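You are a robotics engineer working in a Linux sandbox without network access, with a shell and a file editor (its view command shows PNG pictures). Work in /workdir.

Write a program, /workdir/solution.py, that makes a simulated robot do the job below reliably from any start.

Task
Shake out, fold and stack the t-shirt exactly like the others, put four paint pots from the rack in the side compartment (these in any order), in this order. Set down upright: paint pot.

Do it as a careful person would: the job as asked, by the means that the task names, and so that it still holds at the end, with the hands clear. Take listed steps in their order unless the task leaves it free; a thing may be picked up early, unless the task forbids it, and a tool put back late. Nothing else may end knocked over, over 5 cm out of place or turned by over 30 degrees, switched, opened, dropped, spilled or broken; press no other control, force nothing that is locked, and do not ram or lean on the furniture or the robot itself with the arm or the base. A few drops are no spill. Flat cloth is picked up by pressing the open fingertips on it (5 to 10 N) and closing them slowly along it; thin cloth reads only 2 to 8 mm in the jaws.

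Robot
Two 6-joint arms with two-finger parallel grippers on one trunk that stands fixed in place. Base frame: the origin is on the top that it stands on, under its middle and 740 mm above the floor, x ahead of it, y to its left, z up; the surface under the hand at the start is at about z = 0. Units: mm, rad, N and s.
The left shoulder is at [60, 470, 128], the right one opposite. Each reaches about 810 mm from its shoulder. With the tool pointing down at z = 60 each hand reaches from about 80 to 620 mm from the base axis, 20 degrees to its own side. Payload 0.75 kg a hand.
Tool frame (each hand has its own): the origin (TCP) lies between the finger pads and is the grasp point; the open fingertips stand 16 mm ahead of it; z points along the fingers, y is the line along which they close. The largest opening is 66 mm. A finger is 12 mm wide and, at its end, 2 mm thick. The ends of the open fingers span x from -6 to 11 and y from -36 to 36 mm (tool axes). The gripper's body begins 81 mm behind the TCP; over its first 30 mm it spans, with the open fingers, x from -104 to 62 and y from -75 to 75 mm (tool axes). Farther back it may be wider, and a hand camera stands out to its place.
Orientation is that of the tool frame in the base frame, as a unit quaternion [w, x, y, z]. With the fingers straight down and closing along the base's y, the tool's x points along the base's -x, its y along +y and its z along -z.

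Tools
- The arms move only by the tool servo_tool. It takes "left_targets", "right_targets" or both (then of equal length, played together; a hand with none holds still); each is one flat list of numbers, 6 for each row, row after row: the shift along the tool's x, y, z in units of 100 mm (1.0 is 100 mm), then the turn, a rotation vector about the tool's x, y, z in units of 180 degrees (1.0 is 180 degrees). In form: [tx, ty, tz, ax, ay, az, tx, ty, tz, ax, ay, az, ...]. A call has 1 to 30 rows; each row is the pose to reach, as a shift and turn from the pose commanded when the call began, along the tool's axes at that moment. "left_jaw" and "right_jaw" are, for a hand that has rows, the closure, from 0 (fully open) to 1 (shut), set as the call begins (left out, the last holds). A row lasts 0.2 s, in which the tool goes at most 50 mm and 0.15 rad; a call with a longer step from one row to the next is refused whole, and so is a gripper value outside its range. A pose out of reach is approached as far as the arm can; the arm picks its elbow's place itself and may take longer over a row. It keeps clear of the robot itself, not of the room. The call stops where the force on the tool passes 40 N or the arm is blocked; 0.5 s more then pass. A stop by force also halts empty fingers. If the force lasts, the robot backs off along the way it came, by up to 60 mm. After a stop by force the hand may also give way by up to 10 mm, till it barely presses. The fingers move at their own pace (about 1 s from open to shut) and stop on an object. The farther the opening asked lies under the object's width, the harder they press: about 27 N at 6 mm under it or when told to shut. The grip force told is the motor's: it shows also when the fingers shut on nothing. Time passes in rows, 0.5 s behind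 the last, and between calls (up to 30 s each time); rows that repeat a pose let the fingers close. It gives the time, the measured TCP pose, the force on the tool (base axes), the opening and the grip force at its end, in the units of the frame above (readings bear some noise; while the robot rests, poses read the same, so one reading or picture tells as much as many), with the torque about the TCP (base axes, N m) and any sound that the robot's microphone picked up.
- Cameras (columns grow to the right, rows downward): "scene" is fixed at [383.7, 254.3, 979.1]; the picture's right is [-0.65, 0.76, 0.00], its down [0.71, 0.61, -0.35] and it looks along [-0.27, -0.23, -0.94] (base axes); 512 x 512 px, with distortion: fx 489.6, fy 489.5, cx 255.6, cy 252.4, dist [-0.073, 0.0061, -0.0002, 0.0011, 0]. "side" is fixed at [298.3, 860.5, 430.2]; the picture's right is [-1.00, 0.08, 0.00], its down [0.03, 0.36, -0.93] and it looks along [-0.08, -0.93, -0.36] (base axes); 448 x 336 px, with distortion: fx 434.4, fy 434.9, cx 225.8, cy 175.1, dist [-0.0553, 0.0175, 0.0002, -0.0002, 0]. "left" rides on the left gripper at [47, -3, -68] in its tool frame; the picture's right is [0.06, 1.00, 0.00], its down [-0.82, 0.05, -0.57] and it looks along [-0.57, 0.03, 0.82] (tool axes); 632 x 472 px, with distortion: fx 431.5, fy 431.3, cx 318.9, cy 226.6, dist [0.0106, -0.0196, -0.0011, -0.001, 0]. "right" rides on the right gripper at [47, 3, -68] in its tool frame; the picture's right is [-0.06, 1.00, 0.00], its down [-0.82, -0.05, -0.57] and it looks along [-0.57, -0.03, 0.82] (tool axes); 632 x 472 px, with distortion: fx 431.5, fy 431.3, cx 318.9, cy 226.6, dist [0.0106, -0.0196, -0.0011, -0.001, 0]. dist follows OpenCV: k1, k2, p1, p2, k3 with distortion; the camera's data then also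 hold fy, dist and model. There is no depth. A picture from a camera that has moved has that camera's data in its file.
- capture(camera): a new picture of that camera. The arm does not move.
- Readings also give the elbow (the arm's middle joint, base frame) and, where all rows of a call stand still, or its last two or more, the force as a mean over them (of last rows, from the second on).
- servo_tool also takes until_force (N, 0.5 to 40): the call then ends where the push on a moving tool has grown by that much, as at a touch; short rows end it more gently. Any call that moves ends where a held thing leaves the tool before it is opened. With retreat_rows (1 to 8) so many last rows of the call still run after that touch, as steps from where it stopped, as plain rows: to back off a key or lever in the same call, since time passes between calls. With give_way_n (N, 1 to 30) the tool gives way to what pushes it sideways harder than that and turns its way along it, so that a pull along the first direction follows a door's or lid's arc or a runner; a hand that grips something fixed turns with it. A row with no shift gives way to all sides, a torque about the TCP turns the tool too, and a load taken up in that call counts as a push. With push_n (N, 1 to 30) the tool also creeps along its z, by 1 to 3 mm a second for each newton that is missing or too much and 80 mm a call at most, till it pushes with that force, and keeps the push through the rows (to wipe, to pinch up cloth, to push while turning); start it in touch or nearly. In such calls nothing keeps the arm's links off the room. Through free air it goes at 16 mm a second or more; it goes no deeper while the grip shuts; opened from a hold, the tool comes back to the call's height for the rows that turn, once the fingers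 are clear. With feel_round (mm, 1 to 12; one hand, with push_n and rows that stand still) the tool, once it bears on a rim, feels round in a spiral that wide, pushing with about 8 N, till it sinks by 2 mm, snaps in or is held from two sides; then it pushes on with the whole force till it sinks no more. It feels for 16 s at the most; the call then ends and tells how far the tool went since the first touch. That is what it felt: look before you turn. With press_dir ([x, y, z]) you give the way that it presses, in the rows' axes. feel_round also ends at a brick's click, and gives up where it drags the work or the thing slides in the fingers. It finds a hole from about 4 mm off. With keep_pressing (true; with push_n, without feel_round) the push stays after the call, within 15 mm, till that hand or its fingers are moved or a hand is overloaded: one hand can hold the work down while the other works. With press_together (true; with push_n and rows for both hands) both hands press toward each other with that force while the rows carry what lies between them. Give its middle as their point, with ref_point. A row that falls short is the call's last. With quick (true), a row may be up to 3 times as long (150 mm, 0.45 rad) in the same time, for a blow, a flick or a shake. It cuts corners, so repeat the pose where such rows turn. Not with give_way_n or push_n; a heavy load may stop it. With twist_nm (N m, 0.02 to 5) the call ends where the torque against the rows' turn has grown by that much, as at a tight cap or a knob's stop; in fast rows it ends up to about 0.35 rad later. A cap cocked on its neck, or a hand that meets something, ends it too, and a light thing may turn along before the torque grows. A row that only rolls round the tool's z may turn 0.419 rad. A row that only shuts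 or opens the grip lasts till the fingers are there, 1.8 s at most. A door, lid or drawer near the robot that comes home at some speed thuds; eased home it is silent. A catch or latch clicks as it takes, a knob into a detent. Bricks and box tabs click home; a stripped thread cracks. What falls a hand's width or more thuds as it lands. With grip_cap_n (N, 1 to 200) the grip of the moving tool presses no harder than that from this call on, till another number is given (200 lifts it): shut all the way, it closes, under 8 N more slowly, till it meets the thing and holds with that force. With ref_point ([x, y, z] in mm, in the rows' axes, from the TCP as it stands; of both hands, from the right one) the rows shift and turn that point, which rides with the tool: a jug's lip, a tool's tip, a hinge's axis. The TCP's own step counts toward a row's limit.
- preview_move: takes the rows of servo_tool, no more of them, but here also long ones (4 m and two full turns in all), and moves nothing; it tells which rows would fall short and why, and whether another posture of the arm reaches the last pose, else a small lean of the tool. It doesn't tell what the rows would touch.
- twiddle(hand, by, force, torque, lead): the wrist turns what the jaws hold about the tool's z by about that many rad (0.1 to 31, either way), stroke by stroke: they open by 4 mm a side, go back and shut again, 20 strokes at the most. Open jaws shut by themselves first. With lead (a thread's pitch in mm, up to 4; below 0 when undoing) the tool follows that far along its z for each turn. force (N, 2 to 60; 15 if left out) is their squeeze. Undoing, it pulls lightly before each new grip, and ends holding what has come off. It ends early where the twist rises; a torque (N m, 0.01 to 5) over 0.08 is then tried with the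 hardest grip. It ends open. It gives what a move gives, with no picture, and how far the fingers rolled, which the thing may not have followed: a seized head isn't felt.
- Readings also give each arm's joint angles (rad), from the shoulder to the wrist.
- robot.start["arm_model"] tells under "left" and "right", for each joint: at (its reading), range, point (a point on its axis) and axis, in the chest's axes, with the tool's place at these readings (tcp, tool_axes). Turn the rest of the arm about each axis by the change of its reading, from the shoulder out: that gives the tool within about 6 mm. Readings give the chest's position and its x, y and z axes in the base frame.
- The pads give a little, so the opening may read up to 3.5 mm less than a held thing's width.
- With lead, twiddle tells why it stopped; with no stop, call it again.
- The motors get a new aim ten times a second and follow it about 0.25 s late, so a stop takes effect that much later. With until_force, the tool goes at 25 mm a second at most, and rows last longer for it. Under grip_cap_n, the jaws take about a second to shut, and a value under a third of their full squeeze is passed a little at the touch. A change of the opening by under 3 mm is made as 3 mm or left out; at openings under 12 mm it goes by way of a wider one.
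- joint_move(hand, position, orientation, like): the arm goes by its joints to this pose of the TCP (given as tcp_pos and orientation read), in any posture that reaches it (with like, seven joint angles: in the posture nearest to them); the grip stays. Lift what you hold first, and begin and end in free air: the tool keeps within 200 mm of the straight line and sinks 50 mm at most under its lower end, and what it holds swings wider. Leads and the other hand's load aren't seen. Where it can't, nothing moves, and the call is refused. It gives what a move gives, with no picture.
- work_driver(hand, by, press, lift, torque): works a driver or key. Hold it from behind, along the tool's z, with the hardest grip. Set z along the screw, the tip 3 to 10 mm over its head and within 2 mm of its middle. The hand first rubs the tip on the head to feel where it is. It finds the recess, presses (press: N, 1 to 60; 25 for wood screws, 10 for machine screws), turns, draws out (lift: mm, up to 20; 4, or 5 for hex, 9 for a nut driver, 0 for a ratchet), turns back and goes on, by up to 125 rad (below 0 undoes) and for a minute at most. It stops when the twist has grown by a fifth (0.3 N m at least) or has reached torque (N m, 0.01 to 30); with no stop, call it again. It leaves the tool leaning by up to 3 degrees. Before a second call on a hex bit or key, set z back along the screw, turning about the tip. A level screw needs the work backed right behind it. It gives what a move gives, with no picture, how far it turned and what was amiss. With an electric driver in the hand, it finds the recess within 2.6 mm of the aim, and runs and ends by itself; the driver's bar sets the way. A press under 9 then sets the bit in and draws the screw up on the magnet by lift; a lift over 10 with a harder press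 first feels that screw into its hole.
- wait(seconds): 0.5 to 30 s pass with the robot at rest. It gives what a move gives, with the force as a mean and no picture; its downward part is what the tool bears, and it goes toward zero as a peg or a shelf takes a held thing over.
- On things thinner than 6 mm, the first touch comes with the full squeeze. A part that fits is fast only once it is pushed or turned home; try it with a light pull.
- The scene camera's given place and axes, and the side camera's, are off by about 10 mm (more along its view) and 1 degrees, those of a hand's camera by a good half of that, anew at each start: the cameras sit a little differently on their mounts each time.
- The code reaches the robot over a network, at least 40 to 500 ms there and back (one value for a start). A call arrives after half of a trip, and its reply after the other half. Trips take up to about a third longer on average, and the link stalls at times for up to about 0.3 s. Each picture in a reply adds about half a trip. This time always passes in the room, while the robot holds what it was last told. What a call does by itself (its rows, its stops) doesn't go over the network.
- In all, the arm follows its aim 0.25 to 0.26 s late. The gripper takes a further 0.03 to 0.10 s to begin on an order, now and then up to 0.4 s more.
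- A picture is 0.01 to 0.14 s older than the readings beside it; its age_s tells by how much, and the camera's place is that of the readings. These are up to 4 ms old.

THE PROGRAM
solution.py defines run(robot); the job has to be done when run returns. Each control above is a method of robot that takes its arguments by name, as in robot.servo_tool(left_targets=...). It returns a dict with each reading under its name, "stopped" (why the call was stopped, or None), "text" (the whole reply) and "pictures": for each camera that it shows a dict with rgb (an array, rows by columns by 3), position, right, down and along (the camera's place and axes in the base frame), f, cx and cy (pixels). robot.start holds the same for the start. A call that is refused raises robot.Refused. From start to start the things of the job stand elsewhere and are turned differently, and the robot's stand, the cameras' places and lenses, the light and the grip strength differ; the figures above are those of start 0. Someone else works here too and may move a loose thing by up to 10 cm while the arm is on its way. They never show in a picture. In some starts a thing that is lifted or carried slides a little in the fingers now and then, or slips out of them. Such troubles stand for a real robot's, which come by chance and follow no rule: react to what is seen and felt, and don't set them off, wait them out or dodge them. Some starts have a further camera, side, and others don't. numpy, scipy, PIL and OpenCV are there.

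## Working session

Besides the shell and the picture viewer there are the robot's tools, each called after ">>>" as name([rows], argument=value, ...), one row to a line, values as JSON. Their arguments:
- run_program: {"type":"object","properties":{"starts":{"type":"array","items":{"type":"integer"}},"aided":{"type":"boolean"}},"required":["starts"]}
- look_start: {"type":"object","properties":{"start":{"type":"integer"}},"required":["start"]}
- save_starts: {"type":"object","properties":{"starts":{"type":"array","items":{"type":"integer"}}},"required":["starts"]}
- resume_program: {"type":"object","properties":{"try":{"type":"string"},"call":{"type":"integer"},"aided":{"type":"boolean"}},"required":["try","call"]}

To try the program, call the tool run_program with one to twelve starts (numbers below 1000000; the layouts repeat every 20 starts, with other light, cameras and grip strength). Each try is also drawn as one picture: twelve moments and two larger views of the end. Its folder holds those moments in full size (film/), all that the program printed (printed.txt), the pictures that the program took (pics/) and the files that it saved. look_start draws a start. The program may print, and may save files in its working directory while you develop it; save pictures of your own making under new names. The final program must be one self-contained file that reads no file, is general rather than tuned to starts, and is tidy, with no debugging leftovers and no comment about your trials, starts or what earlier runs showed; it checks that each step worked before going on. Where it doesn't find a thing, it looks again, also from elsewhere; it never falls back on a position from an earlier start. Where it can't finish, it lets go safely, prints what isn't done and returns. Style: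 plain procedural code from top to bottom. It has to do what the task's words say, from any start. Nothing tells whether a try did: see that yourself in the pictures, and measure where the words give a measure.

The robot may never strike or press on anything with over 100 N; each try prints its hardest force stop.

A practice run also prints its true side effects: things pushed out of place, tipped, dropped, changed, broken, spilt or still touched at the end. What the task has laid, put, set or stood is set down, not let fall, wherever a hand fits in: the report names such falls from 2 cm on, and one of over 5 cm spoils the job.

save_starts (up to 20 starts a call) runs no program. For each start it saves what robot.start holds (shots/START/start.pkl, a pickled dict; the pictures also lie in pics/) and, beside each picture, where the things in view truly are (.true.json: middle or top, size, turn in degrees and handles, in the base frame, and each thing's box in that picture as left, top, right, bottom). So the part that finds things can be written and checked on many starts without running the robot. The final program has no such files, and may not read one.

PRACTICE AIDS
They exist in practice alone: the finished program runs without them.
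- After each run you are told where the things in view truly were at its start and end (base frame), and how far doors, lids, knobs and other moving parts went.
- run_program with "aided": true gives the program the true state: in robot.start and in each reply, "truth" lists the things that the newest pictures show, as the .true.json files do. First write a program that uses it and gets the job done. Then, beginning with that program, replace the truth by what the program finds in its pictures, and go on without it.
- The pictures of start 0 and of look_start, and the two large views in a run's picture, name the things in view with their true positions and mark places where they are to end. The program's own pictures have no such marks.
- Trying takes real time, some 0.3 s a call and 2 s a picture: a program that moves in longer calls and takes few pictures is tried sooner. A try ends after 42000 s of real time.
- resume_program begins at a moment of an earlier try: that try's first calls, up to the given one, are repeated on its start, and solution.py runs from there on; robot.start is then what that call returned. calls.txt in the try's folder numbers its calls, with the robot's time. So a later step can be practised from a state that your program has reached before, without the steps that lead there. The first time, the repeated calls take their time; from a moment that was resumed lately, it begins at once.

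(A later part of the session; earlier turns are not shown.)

View /workdir/v/sc0.png

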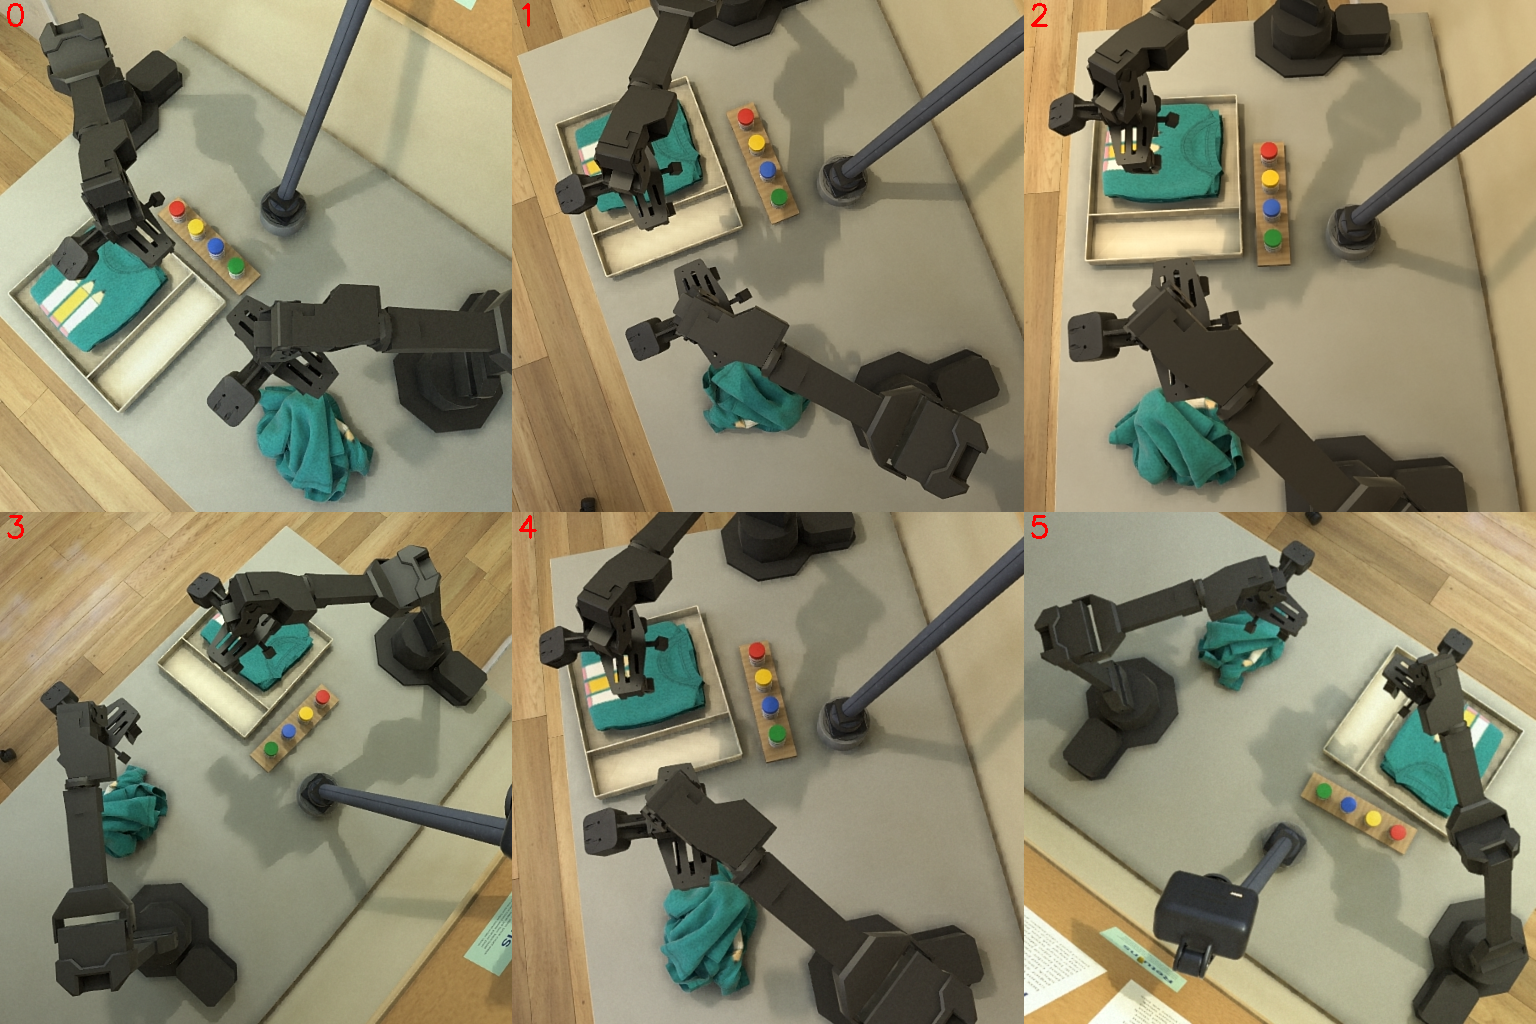

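View /workdir/v/sc1.png

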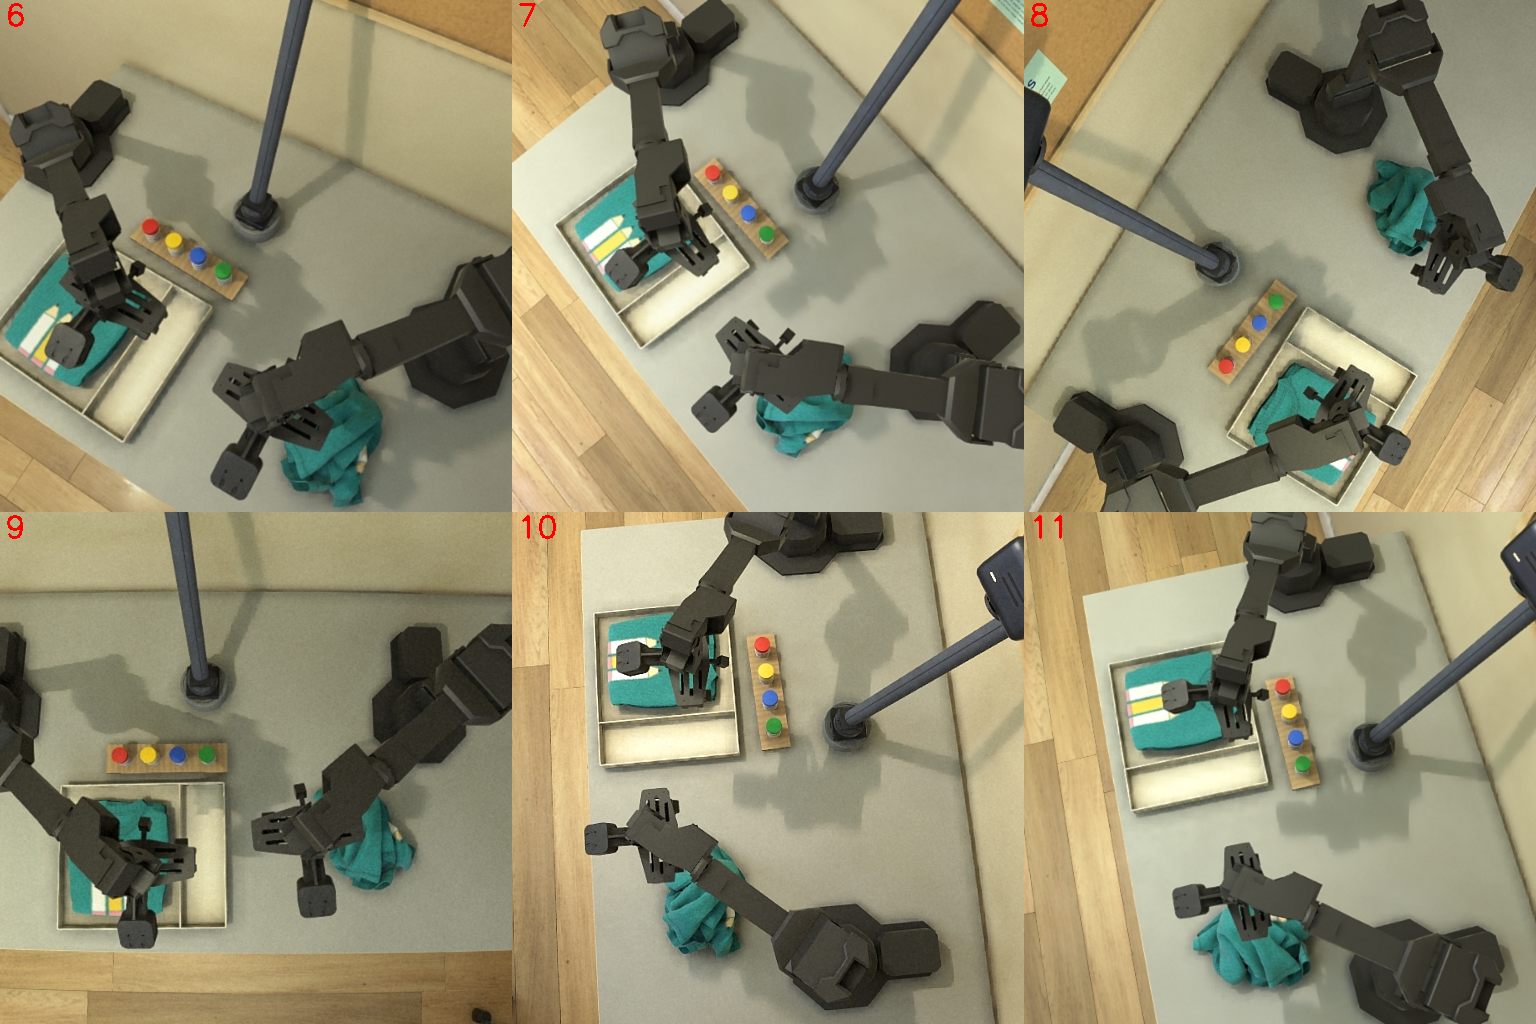

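View /workdir/v/sc2.png

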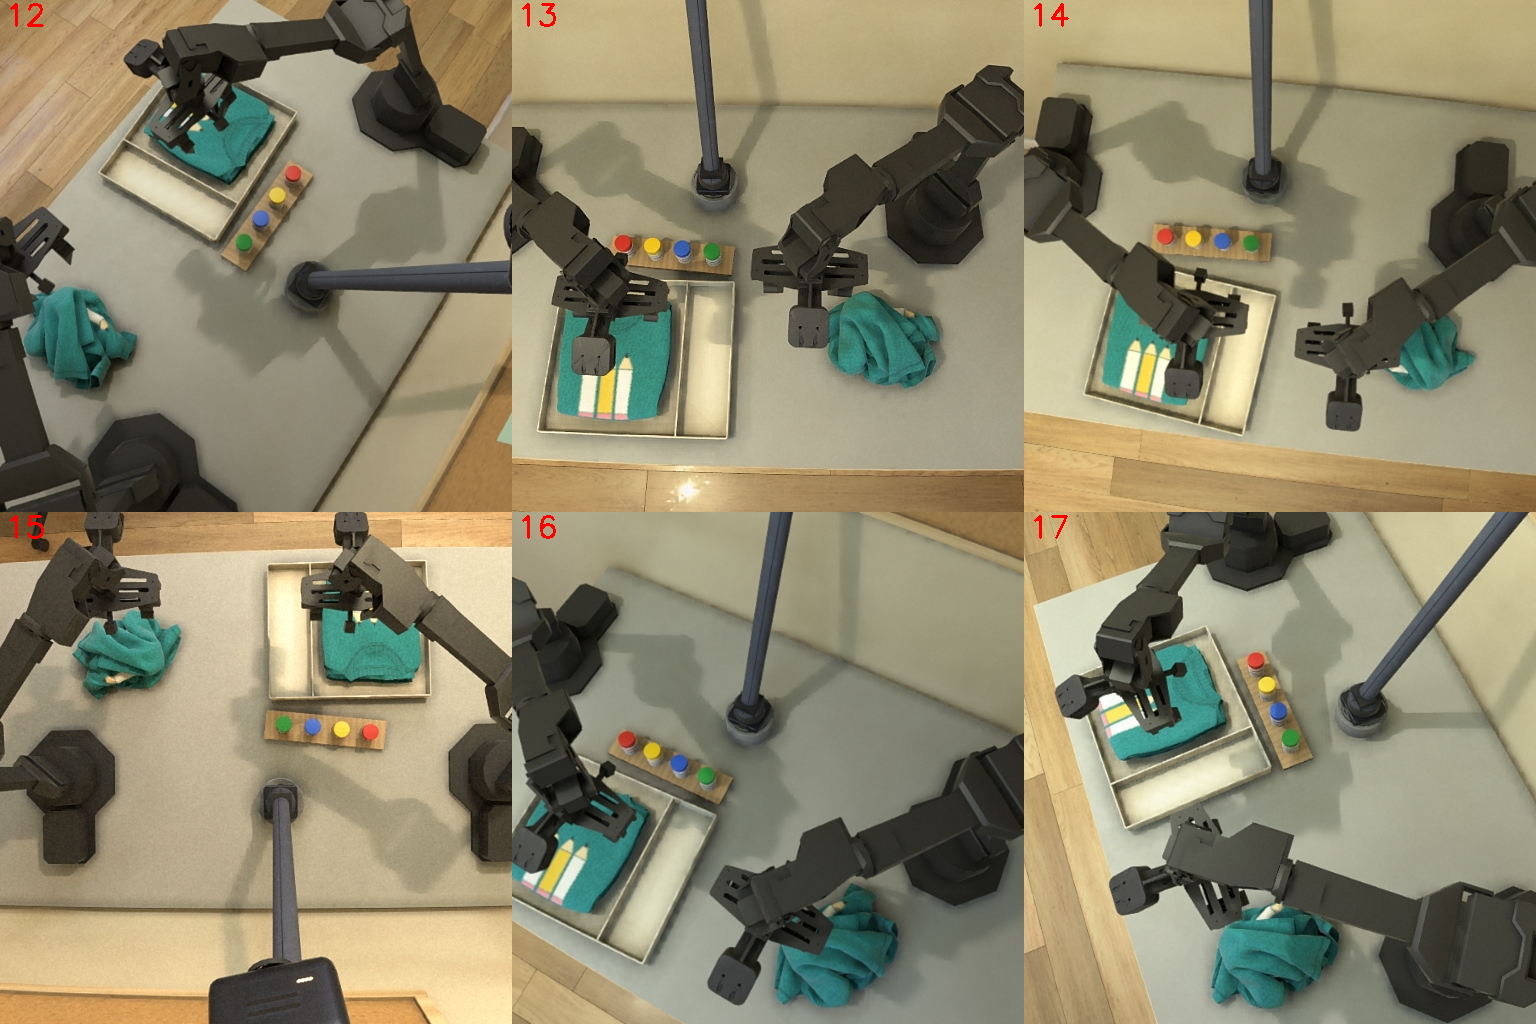

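View /workdir/v/sc3.png

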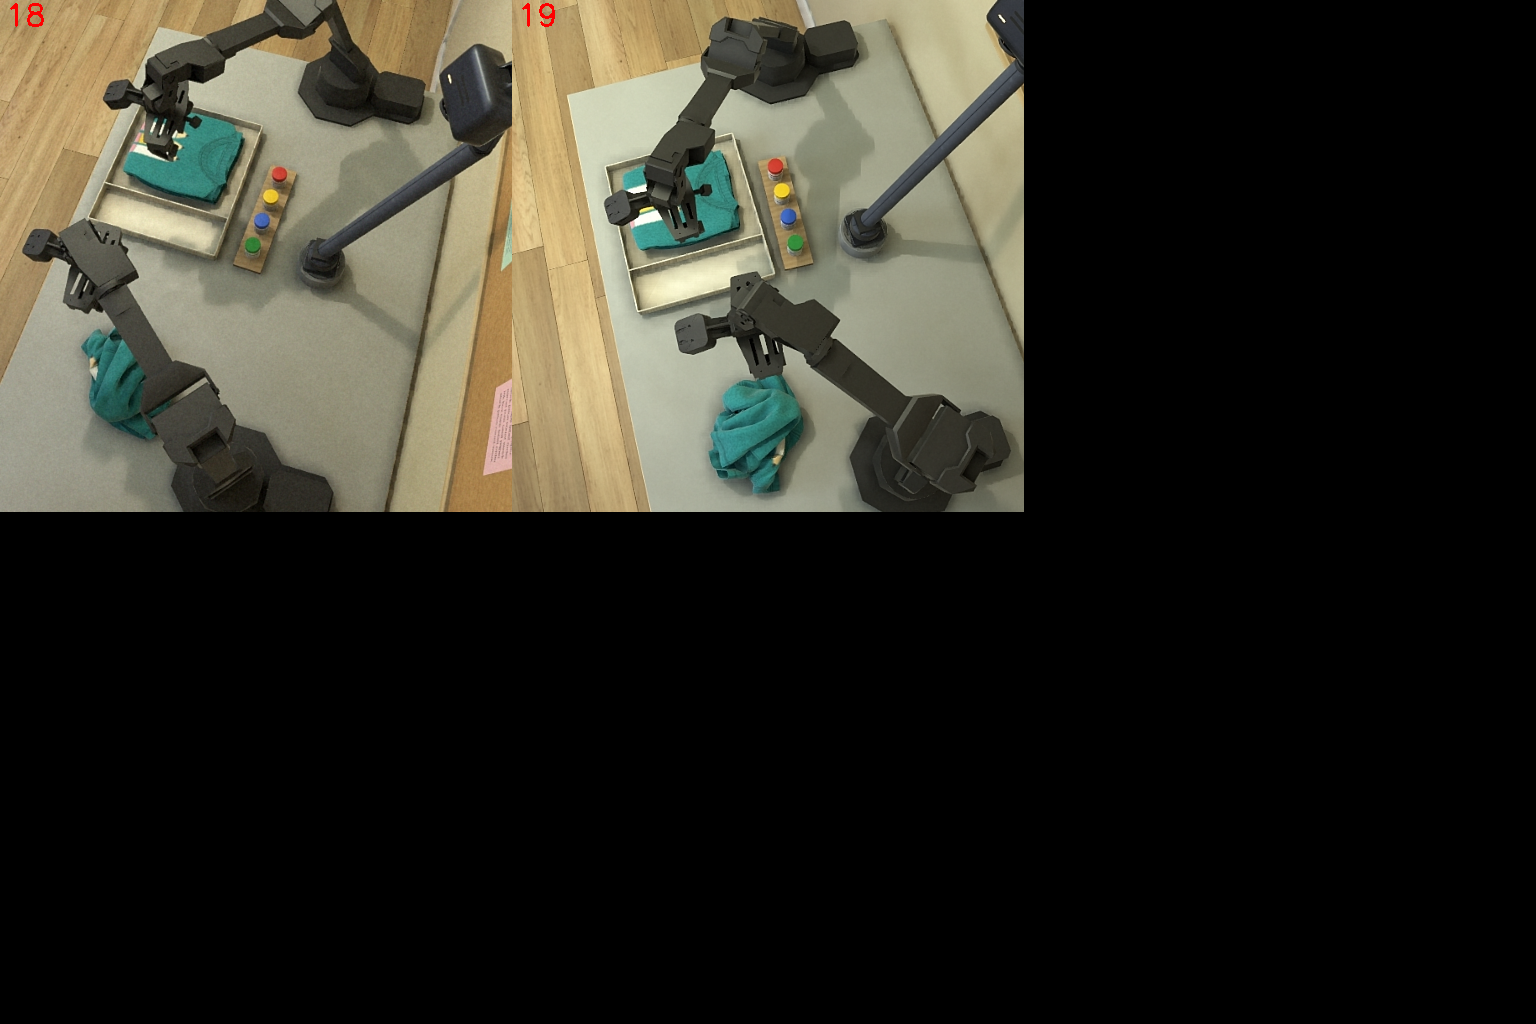

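```bash
cd /workdir; python3 -c "
import json
for s in range(20):
    seen={}
    for c in ['scene','side','left','right']:
        try: t=json.load(open(f'shots/{s}/pics/000_{c}.true.json'))
        except: continue
        for x in t['things']:
            k=(x['name'],tuple(x.get('centre',x.get('top'))))
            seen[k]=x
    print('---',s)
    for k,x in sorted(seen.items()):
        if x['name']=='paint pot': 
            print('  pot',x['centre'],x['size'],end=';')
        else: print(' ',{a:b for a,b in x.items() if a not in('box','tilt','corners','own_corners')})
"
```

```text
--- 0
  {'name': 'folded t-shirt', 'centre': [368.0, -183.0, 14.0], 'size': [215.0, 244.0, 21.0], 'yaw': 87.0, 'foot_top_z': [2.0, 26.0]}
  {'name': 'folded t-shirt', 'centre': [374.0, -183.0, 35.0], 'size': [215.0, 244.0, 21.0], 'yaw': 89.0, 'foot_top_z': [25.0, 45.0]}
  {'name': 'gift box', 'centre': [372.0, -136.0, 15.0], 'size': [345.0, 295.0, 30.0], 'yaw': 88.0, 'foot_top_z': [0.0, 30.0]}
  pot [151.0, -168.0, 30.0] [33.0, 33.0, 48.0];  pot [156.0, -108.0, 30.0] [33.0, 33.0, 48.0];  pot [161.0, -48.0, 30.0] [33.0, 33.0, 48.0];  pot [166.0, 12.0, 30.0] [33.0, 33.0, 48.0];  {'name': 'rack', 'centre': [158.0, -78.0, 5.0], 'size': [260.0, 62.0, 10.0], 'yaw': 85.0, 'foot_top_z': [0.0, 10.0]}
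  {'name': 'side compartment', 'top': [376.0, -11.0, 4.0], 'size': [88.0, 289.0], 'yaw': 88.0}
  {'name': 'teal t-shirt', 'centre': [325.0, 336.0, 30.0], 'top_z': 88.0, 'lies_open': 0.18, 'neck': [266.0, 418.0, 9.0]}
--- 1
  {'name': 'folded t-shirt', 'centre': [368.0, -204.0, 14.0], 'size': [215.0, 244.0, 21.0], 'yaw': 89.0, 'foot_top_z': [2.0, 26.0]}
  {'name': 'folded t-shirt', 'centre': [374.0, -203.0, 35.0], 'size': [215.0, 244.0, 21.0], 'yaw': 90.0, 'foot_top_z': [25.0, 45.0]}
  {'name': 'gift box', 'centre': [370.0, -156.0, 15.0], 'size': [345.0, 295.0, 30.0], 'yaw': 90.0, 'foot_top_z': [0.0, 30.0]}
  pot [136.0, -9.0, 30.0] [33.0, 33.0, 48.0];  pot [137.0, -69.0, 30.0] [33.0, 33.0, 48.0];  pot [139.0, -129.0, 30.0] [33.0, 33.0, 48.0];  pot [140.0, -189.0, 30.0] [33.0, 33.0, 48.0];  {'name': 'rack', 'centre': [138.0, -99.0, 5.0], 'size': [260.0, 62.0, 10.0], 'yaw': 91.0, 'foot_top_z': [0.0, 10.0]}
  {'name': 'side compartment', 'top': [371.0, -31.0, 4.0], 'size': [88.0, 289.0], 'yaw': 90.0}
  {'name': 'teal t-shirt', 'centre': [315.0, 335.0, 30.0], 'top_z': 88.0, 'lies_open': 0.17, 'neck': [404.0, 383.0, 9.0]}
--- 2
  {'name': 'folded t-shirt', 'centre': [353.0, -193.0, 14.0], 'size': [215.0, 244.0, 21.0], 'yaw': 88.0, 'foot_top_z': [2.0, 26.0]}
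  {'name': 'folded t-shirt', 'centre': [359.0, -192.0, 35.0], 'size': [215.0, 244.0, 21.0], 'yaw': 90.0, 'foot_top_z': [25.0, 45.0]}
  {'name': 'gift box', 'centre': [356.0, -145.0, 15.0], 'size': [345.0, 295.0, 30.0], 'yaw': 89.0, 'foot_top_z': [0.0, 30.0]}
  pot [148.0, -170.0, 30.0] [33.0, 33.0, 48.0];  pot [150.0, -110.0, 30.0] [33.0, 33.0, 48.0];  pot [151.0, -50.0, 30.0] [33.0, 33.0, 48.0];  pot [153.0, 10.0, 30.0] [33.0, 33.0, 48.0];  {'name': 'rack', 'centre': [150.0, -80.0, 5.0], 'size': [260.0, 62.0, 10.0], 'yaw': 89.0, 'foot_top_z': [0.0, 10.0]}
  {'name': 'side compartment', 'top': [358.0, -20.0, 4.0], 'size': [88.0, 289.0], 'yaw': 89.0}
  {'name': 'teal t-shirt', 'centre': [324.0, 345.0, 30.0], 'top_z': 88.0, 'lies_open': 0.17, 'neck': [241.0, 288.0, 9.0]}
--- 3
  {'name': 'folded t-shirt', 'centre': [370.0, -203.0, 14.0], 'size': [215.0, 244.0, 21.0], 'yaw': 90.0, 'foot_top_z': [2.0, 26.0]}
  {'name': 'folded t-shirt', 'centre': [378.0, -200.0, 35.0], 'size': [215.0, 244.0, 21.0], 'yaw': 92.0, 'foot_top_z': [25.0, 45.0]}
  {'name': 'gift box', 'centre': [373.0, -153.0, 15.0], 'size': [345.0, 295.0, 30.0], 'yaw': 91.0, 'foot_top_z': [0.0, 30.0]}
  pot [147.0, -182.0, 30.0] [33.0, 33.0, 48.0];  pot [150.0, -123.0, 30.0] [33.0, 33.0, 48.0];  pot [152.0, -63.0, 30.0] [33.0, 33.0, 48.0];  pot [155.0, -3.0, 30.0] [33.0, 33.0, 48.0];  {'name': 'rack', 'centre': [151.0, -93.0, 5.0], 'size': [260.0, 62.0, 10.0], 'yaw': 88.0, 'foot_top_z': [0.0, 10.0]}
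  {'name': 'side compartment', 'top': [370.0, -28.0, 4.0], 'size': [88.0, 289.0], 'yaw': 91.0}
  {'name': 'teal t-shirt', 'centre': [314.0, 343.0, 30.0], 'top_z': 88.0, 'lies_open': 0.18, 'neck': [383.0, 269.0, 9.0]}
--- 4
  {'name': 'folded t-shirt', 'centre': [369.0, -184.0, 14.0], 'size': [215.0, 244.0, 21.0], 'yaw': 95.0, 'foot_top_z': [2.0, 26.0]}
  {'name': 'folded t-shirt', 'centre': [379.0, -177.0, 35.0], 'size': [215.0, 244.0, 21.0], 'yaw': 96.0, 'foot_top_z': [25.0, 45.0]}
  {'name': 'gift box', 'centre': [370.0, -131.0, 15.0], 'size': [345.0, 295.0, 30.0], 'yaw': 96.0, 'foot_top_z': [0.0, 30.0]}
  pot [134.0, 4.0, 30.0] [33.0, 33.0, 48.0];  pot [136.0, -56.0, 30.0] [33.0, 33.0, 48.0];  pot [138.0, -116.0, 30.0] [33.0, 33.0, 48.0];  pot [140.0, -176.0, 30.0] [33.0, 33.0, 48.0];  {'name': 'rack', 'centre': [137.0, -86.0, 5.0], 'size': [260.0, 62.0, 10.0], 'yaw': 92.0, 'foot_top_z': [0.0, 10.0]}
  {'name': 'side compartment', 'top': [358.0, -6.0, 4.0], 'size': [88.0, 289.0], 'yaw': 96.0}
  {'name': 'teal t-shirt', 'centre': [325.0, 335.0, 30.0], 'top_z': 88.0, 'lies_open': 0.17, 'neck': [273.0, 422.0, 9.0]}
--- 5
  {'name': 'folded t-shirt', 'centre': [363.0, -169.0, 14.0], 'size': [215.0, 244.0, 21.0], 'yaw': 89.0, 'foot_top_z': [2.0, 26.0]}
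  {'name': 'folded t-shirt', 'centre': [369.0, -167.0, 35.0], 'size': [215.0, 244.0, 21.0], 'yaw': 91.0, 'foot_top_z': [25.0, 45.0]}
  {'name': 'gift box', 'centre': [365.0, -120.0, 15.0], 'size': [345.0, 295.0, 30.0], 'yaw': 90.0, 'foot_top_z': [0.0, 30.0]}
  pot [142.0, -3.0, 30.0] [33.0, 33.0, 48.0];  pot [148.0, -63.0, 30.0] [33.0, 33.0, 48.0];  pot [154.0, -123.0, 30.0] [33.0, 33.0, 48.0];  pot [159.0, -182.0, 30.0] [33.0, 33.0, 48.0];  {'name': 'rack', 'centre': [151.0, -93.0, 5.0], 'size': [260.0, 62.0, 10.0], 'yaw': 96.0, 'foot_top_z': [0.0, 10.0]}
  {'name': 'side compartment', 'top': [365.0, 5.0, 4.0], 'size': [88.0, 289.0], 'yaw': 90.0}
  {'name': 'teal t-shirt', 'centre': [324.0, 345.0, 30.0], 'top_z': 88.0, 'lies_open': 0.17, 'neck': [240.0, 288.0, 9.0]}
--- 6
  {'name': 'folded t-shirt', 'centre': [357.0, -199.0, 14.0], 'size': [215.0, 244.0, 21.0], 'yaw': 88.0, 'foot_top_z': [2.0, 26.0]}
  {'name': 'folded t-shirt', 'centre': [362.0, -199.0, 35.0], 'size': [215.0, 244.0, 21.0], 'yaw': 89.0, 'foot_top_z': [25.0, 45.0]}
  {'name': 'gift box', 'centre': [360.0, -152.0, 15.0], 'size': [345.0, 295.0, 30.0], 'yaw': 89.0, 'foot_top_z': [0.0, 30.0]}
  pot [138.0, -172.0, 30.0] [33.0, 33.0, 48.0];  pot [141.0, -112.0, 30.0] [33.0, 33.0, 48.0];  pot [145.0, -52.0, 30.0] [33.0, 33.0, 48.0];  pot [148.0, 8.0, 30.0] [33.0, 33.0, 48.0];  {'name': 'rack', 'centre': [143.0, -82.0, 5.0], 'size': [260.0, 62.0, 10.0], 'yaw': 87.0, 'foot_top_z': [0.0, 10.0]}
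  {'name': 'side compartment', 'top': [362.0, -26.0, 4.0], 'size': [88.0, 289.0], 'yaw': 89.0}
  {'name': 'teal t-shirt', 'centre': [318.0, 334.0, 30.0], 'top_z': 88.0, 'lies_open': 0.17, 'neck': [374.0, 418.0, 9.0]}
--- 7
  {'name': 'folded t-shirt', 'centre': [354.0, -191.0, 14.0], 'size': [215.0, 244.0, 21.0], 'yaw': 87.0, 'foot_top_z': [2.0, 26.0]}
  {'name': 'folded t-shirt', 'centre': [360.0, -191.0, 35.0], 'size': [215.0, 244.0, 21.0], 'yaw': 88.0, 'foot_top_z': [25.0, 45.0]}
  {'name': 'gift box', 'centre': [359.0, -144.0, 15.0], 'size': [345.0, 295.0, 30.0], 'yaw': 87.0, 'foot_top_z': [0.0, 30.0]}
  pot [149.0, 6.0, 30.0] [33.0, 33.0, 48.0];  pot [150.0, -54.0, 30.0] [33.0, 33.0, 48.0];  pot [151.0, -114.0, 30.0] [33.0, 33.0, 48.0];  pot [152.0, -174.0, 30.0] [33.0, 33.0, 48.0];  {'name': 'rack', 'centre': [150.0, -84.0, 5.0], 'size': [260.0, 62.0, 10.0], 'yaw': 91.0, 'foot_top_z': [0.0, 10.0]}
  {'name': 'side compartment', 'top': [365.0, -19.0, 4.0], 'size': [88.0, 289.0], 'yaw': 87.0}
  {'name': 'teal t-shirt', 'centre': [317.0, 334.0, 30.0], 'top_z': 88.0, 'lies_open': 0.17, 'neck': [391.0, 402.0, 9.0]}
--- 8
  {'name': 'folded t-shirt', 'centre': [364.0, -201.0, 14.0], 'size': [215.0, 244.0, 21.0], 'yaw': 88.0, 'foot_top_z': [2.0, 26.0]}
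  {'name': 'folded t-shirt', 'centre': [370.0, -200.0, 35.0], 'size': [215.0, 244.0, 21.0], 'yaw': 89.0, 'foot_top_z': [25.0, 45.0]}
  {'name': 'gift box', 'centre': [367.0, -154.0, 15.0], 'size': [345.0, 295.0, 30.0], 'yaw': 89.0, 'foot_top_z': [0.0, 30.0]}
  pot [137.0, -183.0, 30.0] [33.0, 33.0, 48.0];  pot [144.0, -124.0, 30.0] [33.0, 33.0, 48.0];  pot [151.0, -64.0, 30.0] [33.0, 33.0, 48.0];  pot [158.0, -4.0, 30.0] [33.0, 33.0, 48.0];  {'name': 'rack', 'centre': [147.0, -94.0, 5.0], 'size': [260.0, 62.0, 10.0], 'yaw': 83.0, 'foot_top_z': [0.0, 10.0]}
  {'name': 'side compartment', 'top': [370.0, -28.0, 4.0], 'size': [88.0, 289.0], 'yaw': 89.0}
  {'name': 'teal t-shirt', 'centre': [314.0, 337.0, 30.0], 'top_z': 88.0, 'lies_open': 0.17, 'neck': [414.0, 350.0, 9.0]}
--- 9
  {'name': 'folded t-shirt', 'centre': [356.0, -173.0, 14.0], 'size': [215.0, 244.0, 21.0], 'yaw': 91.0, 'foot_top_z': [2.0, 26.0]}
  {'name': 'folded t-shirt', 'centre': [363.0, -169.0, 35.0], 'size': [215.0, 244.0, 21.0], 'yaw': 92.0, 'foot_top_z': [25.0, 45.0]}
  {'name': 'gift box', 'centre': [358.0, -123.0, 15.0], 'size': [345.0, 295.0, 30.0], 'yaw': 91.0, 'foot_top_z': [0.0, 30.0]}
  pot [153.0, -50.0, 30.0] [33.0, 33.0, 48.0];  pot [153.0, 10.0, 30.0] [33.0, 33.0, 48.0];  pot [154.0, -110.0, 30.0] [33.0, 33.0, 48.0];  pot [155.0, -170.0, 30.0] [33.0, 33.0, 48.0];  {'name': 'rack', 'centre': [154.0, -80.0, 5.0], 'size': [260.0, 62.0, 10.0], 'yaw': 91.0, 'foot_top_z': [0.0, 10.0]}
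  {'name': 'side compartment', 'top': [355.0, 2.0, 4.0], 'size': [88.0, 289.0], 'yaw': 91.0}
  {'name': 'teal t-shirt', 'centre': [321.0, 333.0, 30.0], 'top_z': 88.0, 'lies_open': 0.17, 'neck': [336.0, 433.0, 9.0]}
--- 10
  {'name': 'folded t-shirt', 'centre': [376.0, -183.0, 14.0], 'size': [215.0, 244.0, 21.0], 'yaw': 90.0, 'foot_top_z': [2.0, 26.0]}
  {'name': 'folded t-shirt', 'centre': [383.0, -180.0, 35.0], 'size': [215.0, 244.0, 21.0], 'yaw': 91.0, 'foot_top_z': [25.0, 45.0]}
  {'name': 'gift box', 'centre': [379.0, -133.0, 15.0], 'size': [345.0, 295.0, 30.0], 'yaw': 90.0, 'foot_top_z': [0.0, 30.0]}
  pot [154.0, -9.0, 30.0] [33.0, 33.0, 48.0];  pot [157.0, -69.0, 30.0] [33.0, 33.0, 48.0];  pot [160.0, -129.0, 30.0] [33.0, 33.0, 48.0];  pot [163.0, -189.0, 30.0] [33.0, 33.0, 48.0];  {'name': 'rack', 'centre': [158.0, -99.0, 5.0], 'size': [260.0, 62.0, 10.0], 'yaw': 93.0, 'foot_top_z': [0.0, 10.0]}
  {'name': 'side compartment', 'top': [378.0, -8.0, 4.0], 'size': [88.0, 289.0], 'yaw': 90.0}
  {'name': 'teal t-shirt', 'centre': [326.0, 336.0, 30.0], 'top_z': 88.0, 'lies_open': 0.18, 'neck': [265.0, 417.0, 9.0]}
--- 11
  {'name': 'folded t-shirt', 'centre': [375.0, -196.0, 14.0], 'size': [215.0, 244.0, 21.0], 'yaw': 88.0, 'foot_top_z': [2.0, 26.0]}
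  {'name': 'folded t-shirt', 'centre': [381.0, -195.0, 35.0], 'size': [215.0, 244.0, 21.0], 'yaw': 90.0, 'foot_top_z': [25.0, 45.0]}
  {'name': 'gift box', 'centre': [378.0, -148.0, 15.0], 'size': [345.0, 295.0, 30.0], 'yaw': 89.0, 'foot_top_z': [0.0, 30.0]}
  pot [155.0, -170.0, 30.0] [33.0, 33.0, 48.0];  pot [155.0, -110.0, 30.0] [33.0, 33.0, 48.0];  pot [155.0, -50.0, 30.0] [33.0, 33.0, 48.0];  pot [155.0, 10.0, 30.0] [33.0, 33.0, 48.0];  {'name': 'rack', 'centre': [155.0, -80.0, 5.0], 'size': [260.0, 62.0, 10.0], 'yaw': 90.0, 'foot_top_z': [0.0, 10.0]}
  {'name': 'side compartment', 'top': [380.0, -23.0, 4.0], 'size': [88.0, 289.0], 'yaw': 89.0}
  {'name': 'teal t-shirt', 'centre': [325.0, 344.0, 30.0], 'top_z': 88.0, 'lies_open': 0.17, 'neck': [233.0, 304.0, 9.0]}
--- 12
  {'name': 'folded t-shirt', 'centre': [369.0, -181.0, 14.0], 'size': [215.0, 244.0, 21.0], 'yaw': 94.0, 'foot_top_z': [2.0, 26.0]}
  {'name': 'folded t-shirt', 'centre': [379.0, -175.0, 35.0], 'size': [215.0, 244.0, 21.0], 'yaw': 95.0, 'foot_top_z': [25.0, 45.0]}
  {'name': 'gift box', 'centre': [371.0, -129.0, 15.0], 'size': [345.0, 295.0, 30.0], 'yaw': 94.0, 'foot_top_z': [0.0, 30.0]}
  pot [158.0, 5.0, 30.0] [33.0, 33.0, 48.0];  pot [159.0, -55.0, 30.0] [33.0, 33.0, 48.0];  pot [160.0, -175.0, 30.0] [33.0, 33.0, 48.0];  pot [160.0, -115.0, 30.0] [33.0, 33.0, 48.0];  {'name': 'rack', 'centre': [159.0, -85.0, 5.0], 'size': [260.0, 62.0, 10.0], 'yaw': 91.0, 'foot_top_z': [0.0, 10.0]}
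  {'name': 'side compartment', 'top': [362.0, -4.0, 4.0], 'size': [88.0, 289.0], 'yaw': 94.0}
  {'name': 'teal t-shirt', 'centre': [324.0, 346.0, 30.0], 'top_z': 88.0, 'lies_open': 0.17, 'neck': [246.0, 281.0, 9.0]}
--- 13
  {'name': 'folded t-shirt', 'centre': [363.0, -169.0, 14.0], 'size': [215.0, 244.0, 21.0], 'yaw': 89.0, 'foot_top_z': [2.0, 26.0]}
  {'name': 'folded t-shirt', 'centre': [369.0, -167.0, 35.0], 'size': [215.0, 244.0, 21.0], 'yaw': 91.0, 'foot_top_z': [25.0, 45.0]}
  {'name': 'gift box', 'centre': [365.0, -120.0, 15.0], 'size': [345.0, 295.0, 30.0], 'yaw': 90.0, 'foot_top_z': [0.0, 30.0]}
  pot [149.0, -173.0, 30.0] [33.0, 33.0, 48.0];  pot [154.0, -114.0, 30.0] [33.0, 33.0, 48.0];  pot [159.0, -54.0, 30.0] [33.0, 33.0, 48.0];  pot [163.0, 6.0, 30.0] [33.0, 33.0, 48.0];  {'name': 'rack', 'centre': [156.0, -84.0, 5.0], 'size': [260.0, 62.0, 10.0], 'yaw': 85.0, 'foot_top_z': [0.0, 10.0]}
  {'name': 'side compartment', 'top': [365.0, 5.0, 4.0], 'size': [88.0, 289.0], 'yaw': 90.0}
  {'name': 'teal t-shirt', 'centre': [325.0, 335.0, 30.0], 'top_z': 88.0, 'lies_open': 0.18, 'neck': [277.0, 424.0, 9.0]}
--- 14
  {'name': 'folded t-shirt', 'centre': [363.0, -178.0, 14.0], 'size': [215.0, 244.0, 21.0], 'yaw': 83.0, 'foot_top_z': [2.0, 26.0]}
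  {'name': 'folded t-shirt', 'centre': [369.0, -182.0, 35.0], 'size': [215.0, 244.0, 21.0], 'yaw': 84.0, 'foot_top_z': [25.0, 45.0]}
  {'name': 'gift box', 'centre': [371.0, -135.0, 15.0], 'size': [345.0, 295.0, 30.0], 'yaw': 83.0, 'foot_top_z': [0.0, 30.0]}
  pot [144.0, -10.0, 30.0] [33.0, 33.0, 48.0];  pot [147.0, -70.0, 30.0] [33.0, 33.0, 48.0];  pot [149.0, -130.0, 30.0] [33.0, 33.0, 48.0];  pot [151.0, -190.0, 30.0] [33.0, 33.0, 48.0];  {'name': 'rack', 'centre': [148.0, -100.0, 5.0], 'size': [260.0, 62.0, 10.0], 'yaw': 92.0, 'foot_top_z': [0.0, 10.0]}
  {'name': 'side compartment', 'top': [385.0, -10.0, 4.0], 'size': [88.0, 289.0], 'yaw': 83.0}
  {'name': 'teal t-shirt', 'centre': [315.0, 345.0, 30.0], 'top_z': 88.0, 'lies_open': 0.17, 'neck': [364.0, 256.0, 9.0]}
--- 15
  {'name': 'folded t-shirt', 'centre': [365.0, -200.0, 14.0], 'size': [215.0, 244.0, 21.0], 'yaw': 90.0, 'foot_top_z': [2.0, 26.0]}
  {'name': 'folded t-shirt', 'centre': [371.0, -198.0, 35.0], 'size': [215.0, 244.0, 21.0], 'yaw': 91.0, 'foot_top_z': [25.0, 45.0]}
  {'name': 'gift box', 'centre': [368.0, -151.0, 15.0], 'size': [345.0, 295.0, 30.0], 'yaw': 90.0, 'foot_top_z': [0.0, 30.0]}
  pot [143.0, -188.0, 30.0] [33.0, 33.0, 48.0];  pot [150.0, -129.0, 30.0] [33.0, 33.0, 48.0];  pot [156.0, -69.0, 30.0] [33.0, 33.0, 48.0];  pot [163.0, -9.0, 30.0] [33.0, 33.0, 48.0];  {'name': 'rack', 'centre': [153.0, -99.0, 5.0], 'size': [260.0, 62.0, 10.0], 'yaw': 84.0, 'foot_top_z': [0.0, 10.0]}
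  {'name': 'side compartment', 'top': [367.0, -26.0, 4.0], 'size': [88.0, 289.0], 'yaw': 90.0}
  {'name': 'teal t-shirt', 'centre': [327.0, 339.0, 30.0], 'top_z': 88.0, 'lies_open': 0.17, 'neck': [239.0, 389.0, 9.0]}
--- 16
  {'name': 'folded t-shirt', 'centre': [368.0, -173.0, 14.0], 'size': [215.0, 244.0, 21.0], 'yaw': 93.0, 'foot_top_z': [2.0, 26.0]}
  {'name': 'folded t-shirt', 'centre': [378.0, -168.0, 35.0], 'size': [215.0, 244.0, 21.0], 'yaw': 94.0, 'foot_top_z': [25.0, 45.0]}
  {'name': 'gift box', 'centre': [371.0, -122.0, 15.0], 'size': [345.0, 295.0, 30.0], 'yaw': 94.0, 'foot_top_z': [0.0, 30.0]}
  pot [158.0, -11.0, 30.0] [33.0, 33.0, 48.0];  pot [160.0, -71.0, 30.0] [33.0, 33.0, 48.0];  pot [162.0, -131.0, 30.0] [33.0, 33.0, 48.0];  pot [164.0, -191.0, 30.0] [33.0, 33.0, 48.0];  {'name': 'rack', 'centre': [161.0, -101.0, 5.0], 'size': [260.0, 62.0, 10.0], 'yaw': 92.0, 'foot_top_z': [0.0, 10.0]}
  {'name': 'side compartment', 'top': [363.0, 3.0, 4.0], 'size': [88.0, 289.0], 'yaw': 94.0}
  {'name': 'teal t-shirt', 'centre': [326.0, 343.0, 30.0], 'top_z': 88.0, 'lies_open': 0.18, 'neck': [228.0, 319.0, 9.0]}
--- 17
  {'name': 'folded t-shirt', 'centre': [356.0, -175.0, 14.0], 'size': [215.0, 244.0, 21.0], 'yaw': 91.0, 'foot_top_z': [2.0, 26.0]}
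  {'name': 'folded t-shirt', 'centre': [364.0, -171.0, 35.0], 'size': [215.0, 244.0, 21.0], 'yaw': 92.0, 'foot_top_z': [25.0, 45.0]}
  {'name': 'gift box', 'centre': [359.0, -125.0, 15.0], 'size': [345.0, 295.0, 30.0], 'yaw': 92.0, 'foot_top_z': [0.0, 30.0]}
  pot [155.0, -170.0, 30.0] [33.0, 33.0, 48.0];  pot [155.0, -110.0, 30.0] [33.0, 33.0, 48.0];  pot [155.0, -50.0, 30.0] [33.0, 33.0, 48.0];  pot [155.0, 10.0, 30.0] [33.0, 33.0, 48.0];  {'name': 'rack', 'centre': [155.0, -80.0, 5.0], 'size': [260.0, 62.0, 10.0], 'yaw': 90.0, 'foot_top_z': [0.0, 10.0]}
  {'name': 'side compartment', 'top': [355.0, 1.0, 4.0], 'size': [88.0, 289.0], 'yaw': 92.0}
  {'name': 'teal t-shirt', 'centre': [322.0, 346.0, 30.0], 'top_z': 88.0, 'lies_open': 0.18, 'neck': [262.0, 265.0, 9.0]}
--- 18
  {'name': 'folded t-shirt', 'centre': [360.0, -174.0, 14.0], 'size': [215.0, 244.0, 21.0], 'yaw': 88.0, 'foot_top_z': [2.0, 26.0]}
  {'name': 'folded t-shirt', 'centre': [366.0, -174.0, 35.0], 'size': [215.0, 244.0, 21.0], 'yaw': 89.0, 'foot_top_z': [25.0, 45.0]}
  {'name': 'gift box', 'centre': [363.0, -127.0, 15.0], 'size': [345.0, 295.0, 30.0], 'yaw': 89.0, 'foot_top_z': [0.0, 30.0]}
  pot [139.0, -170.0, 30.0] [33.0, 33.0, 48.0];  pot [142.0, -110.0, 30.0] [33.0, 33.0, 48.0];  pot [145.0, -50.0, 30.0] [33.0, 33.0, 48.0];  pot [148.0, 10.0, 30.0] [33.0, 33.0, 48.0];  {'name': 'rack', 'centre': [144.0, -80.0, 5.0], 'size': [260.0, 62.0, 10.0], 'yaw': 87.0, 'foot_top_z': [0.0, 10.0]}
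  {'name': 'side compartment', 'top': [366.0, -2.0, 4.0], 'size': [88.0, 289.0], 'yaw': 89.0}
  {'name': 'teal t-shirt', 'centre': [313.0, 339.0, 30.0], 'top_z': 88.0, 'lies_open': 0.18, 'neck': [413.0, 319.0, 9.0]}
--- 19
  {'name': 'folded t-shirt', 'centre': [350.0, -180.0, 14.0], 'size': [215.0, 244.0, 21.0], 'yaw': 90.0, 'foot_top_z': [2.0, 26.0]}
  {'name': 'folded t-shirt', 'centre': [356.0, -178.0, 35.0], 'size': [215.0, 244.0, 21.0], 'yaw': 91.0, 'foot_top_z': [25.0, 45.0]}
  {'name': 'gift box', 'centre': [352.0, -131.0, 15.0], 'size': [345.0, 295.0, 30.0], 'yaw': 91.0, 'foot_top_z': [0.0, 30.0]}
  pot [140.0, -189.0, 30.0] [33.0, 33.0, 48.0];  pot [142.0, -129.0, 30.0] [33.0, 33.0, 48.0];  pot [144.0, -69.0, 30.0] [33.0, 33.0, 48.0];  pot [147.0, -9.0, 30.0] [33.0, 33.0, 48.0];  {'name': 'rack', 'centre': [143.0, -99.0, 5.0], 'size': [260.0, 62.0, 10.0], 'yaw': 88.0, 'foot_top_z': [0.0, 10.0]}
  {'name': 'side compartment', 'top': [351.0, -6.0, 4.0], 'size': [88.0, 289.0], 'yaw': 91.0}
  {'name': 'teal t-shirt', 'centre': [323.0, 334.0, 30.0], 'top_z': 88.0, 'lies_open': 0.18, 'neck': [305.0, 434.0, 9.0]}
```

```bash
cd /workdir; pip list 2>/dev/null | head -40; free -g; which gcc g++ cc; cat > tools.py <<'E'
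import numpy as np, cv2, pickle, json
def project(c,P):
    P=np.asarray(P,float)-np.asarray(c['position'])
    z=P@np.asarray(c['along']); x=P@np.asarray(c['right'])/z; y=P@np.asarray(c['down'])/z
    k1,k2,p1,p2,k3=c['dist']; r2=x*x+y*y; g=1+k1*r2+k2*r2*r2+k3*r2**3
    xd=x*g+2*p1*x*y+p2*(r2+2*x*x); yd=y*g+p1*(r2+2*y*y)+2*p2*x*y
    return np.stack([c['f']*xd+c['cx'],c['fy']*yd+c['cy']],-1)
def top(c,z=0,x0=-350,x1=700,y0=-700,y1=1100,mm=2.,grid=True):
    # picture: x up, y left
    xs=np.arange(x1,x0,-mm); ys=np.arange(y1,y0,-mm)
    X,Y=np.meshgrid(xs,ys,indexing='ij')
    uv=project(c,np.stack([X,Y,np.full_like(X,z)],-1)).astype(np.float32)
    im=cv2.remap(c['rgb'],uv[...,0],uv[...,1],cv2.INTER_CUBIC)
    if grid:
        for x in range(-300,700,100):
            for y in range(-700,1100,100):
                p=(int((y1-y)/mm),int((x1-x)/mm)); cv2.circle(im,p,1,(255,0,0),-1)
                if y==int(np.floor((y1-1)/100)*100): cv2.putText(im,str(x),p,0,.35,(255,255,0),1)
                if x==int(np.floor((x1-1)/100)*100): cv2.putText(im,str(y),p,0,.35,(255,255,0),1)
    return im
def save(n,im): cv2.imwrite(n,np.ascontiguousarray(im[:,:,::-1]))
def start(s): return pickle.load(open(f'/workdir/shots/{s}/start.pkl','rb'))
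def tile(ims,n):
    h=max(i.shape[0] for i in ims); w=max(i.shape[1] for i in ims)
    ims=[np.pad(i,((0,h-i.shape[0]),(0,w-i.shape[1]),(0,0))) for i in ims]
    while len(ims)%n: ims.append(np.zeros_like(ims[0]))
    return np.vstack([np.hstack(ims[i:i+n]) for i in range(0,len(ims),n)])
E
python3 -c "
from tools import *
save('v/a.png',tile([top(start(s)['pictures']['scene'],mm=2.5) for s in (3,8,15,18,2,16)],2))
save('v/b.png',tile([start(s)['pictures']['side']['rgb'] for s in (1,2,3,4,5,6)],3))
for s in range(20): print(start(s)['pictures']['side']['position'],start(s)['arm_model']['left']['point'][0],start(s)['chest axes'][0])
"
```

```text
               total        used        free      shared  buff/cache   available
Mem:               3           0           3           0           0           3
Swap:              0           0           0
[298.3 860.5 430.2] [60.0, 470.0, -48.0] [1.0, -0.0002, 0.0]
[861.9 494.3 441.6] [60.0, 470.0, -48.0] [1.0, -0.0002, 0.0]
[681.7 721.4 383. ] [60.0, 470.0, -48.0] [1.0, -0.0002, 0.0]
[1104.6  772.9  482.4] [60.0, 470.0, -48.0] [1.0, -0.0002, 0.0]
[859.2 520.2 394.8] [60.0, 470.0, -48.0] [1.0, -0.0002, 0.0]
[876.7 519.2 351. ] [60.0, 470.0, -48.0] [1.0, -0.0002, 0.0]
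[806.7 596.5 381. ] [60.0, 470.0, -48.0] [1.0, 0.0, 0.0]
[871.4 476.3 450.3] [60.0, 470.0, -48.0] [1.0, 0.0, 0.0]
[891.3 474.7 401.6] [60.0, 470.0, -48.0] [1.0, -0.0002, 0.0]
[416.4 813.7 462.1] [60.0, 470.0, -48.0] [1.0, -0.0002, 0.0]
[506.3 770.  480. ] [60.0, 470.0, -48.0] [1.0, -0.0002, 0.0]
[237.1 884.3 387.9] [60.0, 470.0, -48.0] [1.0, -0.0002, 0.0]
[229.8 847.2 479.5] [60.0, 470.0, -48.0] [1.0, -0.0002, 0.0]
[285.5 846.1 455.7] [60.0, 470.0, -48.0] [1.0, -0.0002, 0.0]
[ 674.2 -593.3  395.8] [60.0, 470.0, -48.0] [1.0, 0.0, 0.0]
[797.7 605.5 375.8] [60.0, 470.0, -48.0] [1.0, -0.0002, 0.0]
[861.5 542.8 337.1] [60.0, 470.0, -48.0] [1.0, -0.0002, 0.0]
[1318.1  311.5  413.4] [60.0, 470.0, -48.0] [1.0, -0.0002, 0.0]
[922.8 438.5 381.5] [60.0, 470.0, -48.0] [1.0, -0.0002, 0.0]
[770.6 582.3 454.6] [60.0, 470.0, -48.0] [1.0, -0.0002, 0.0]which: no gcc in (/usr/local/sbin:/usr/local/bin:/usr/sbin:/usr/bin:/sbin:/bin)
which: no g++ in (/usr/local/sbin:/usr/local/bin:/usr/sbin:/usr/bin:/sbin:/bin)
which: no cc in (/usr/local/sbin:/usr/local/bin:/usr/sbin:/usr/bin:/sbin:/bin)
```

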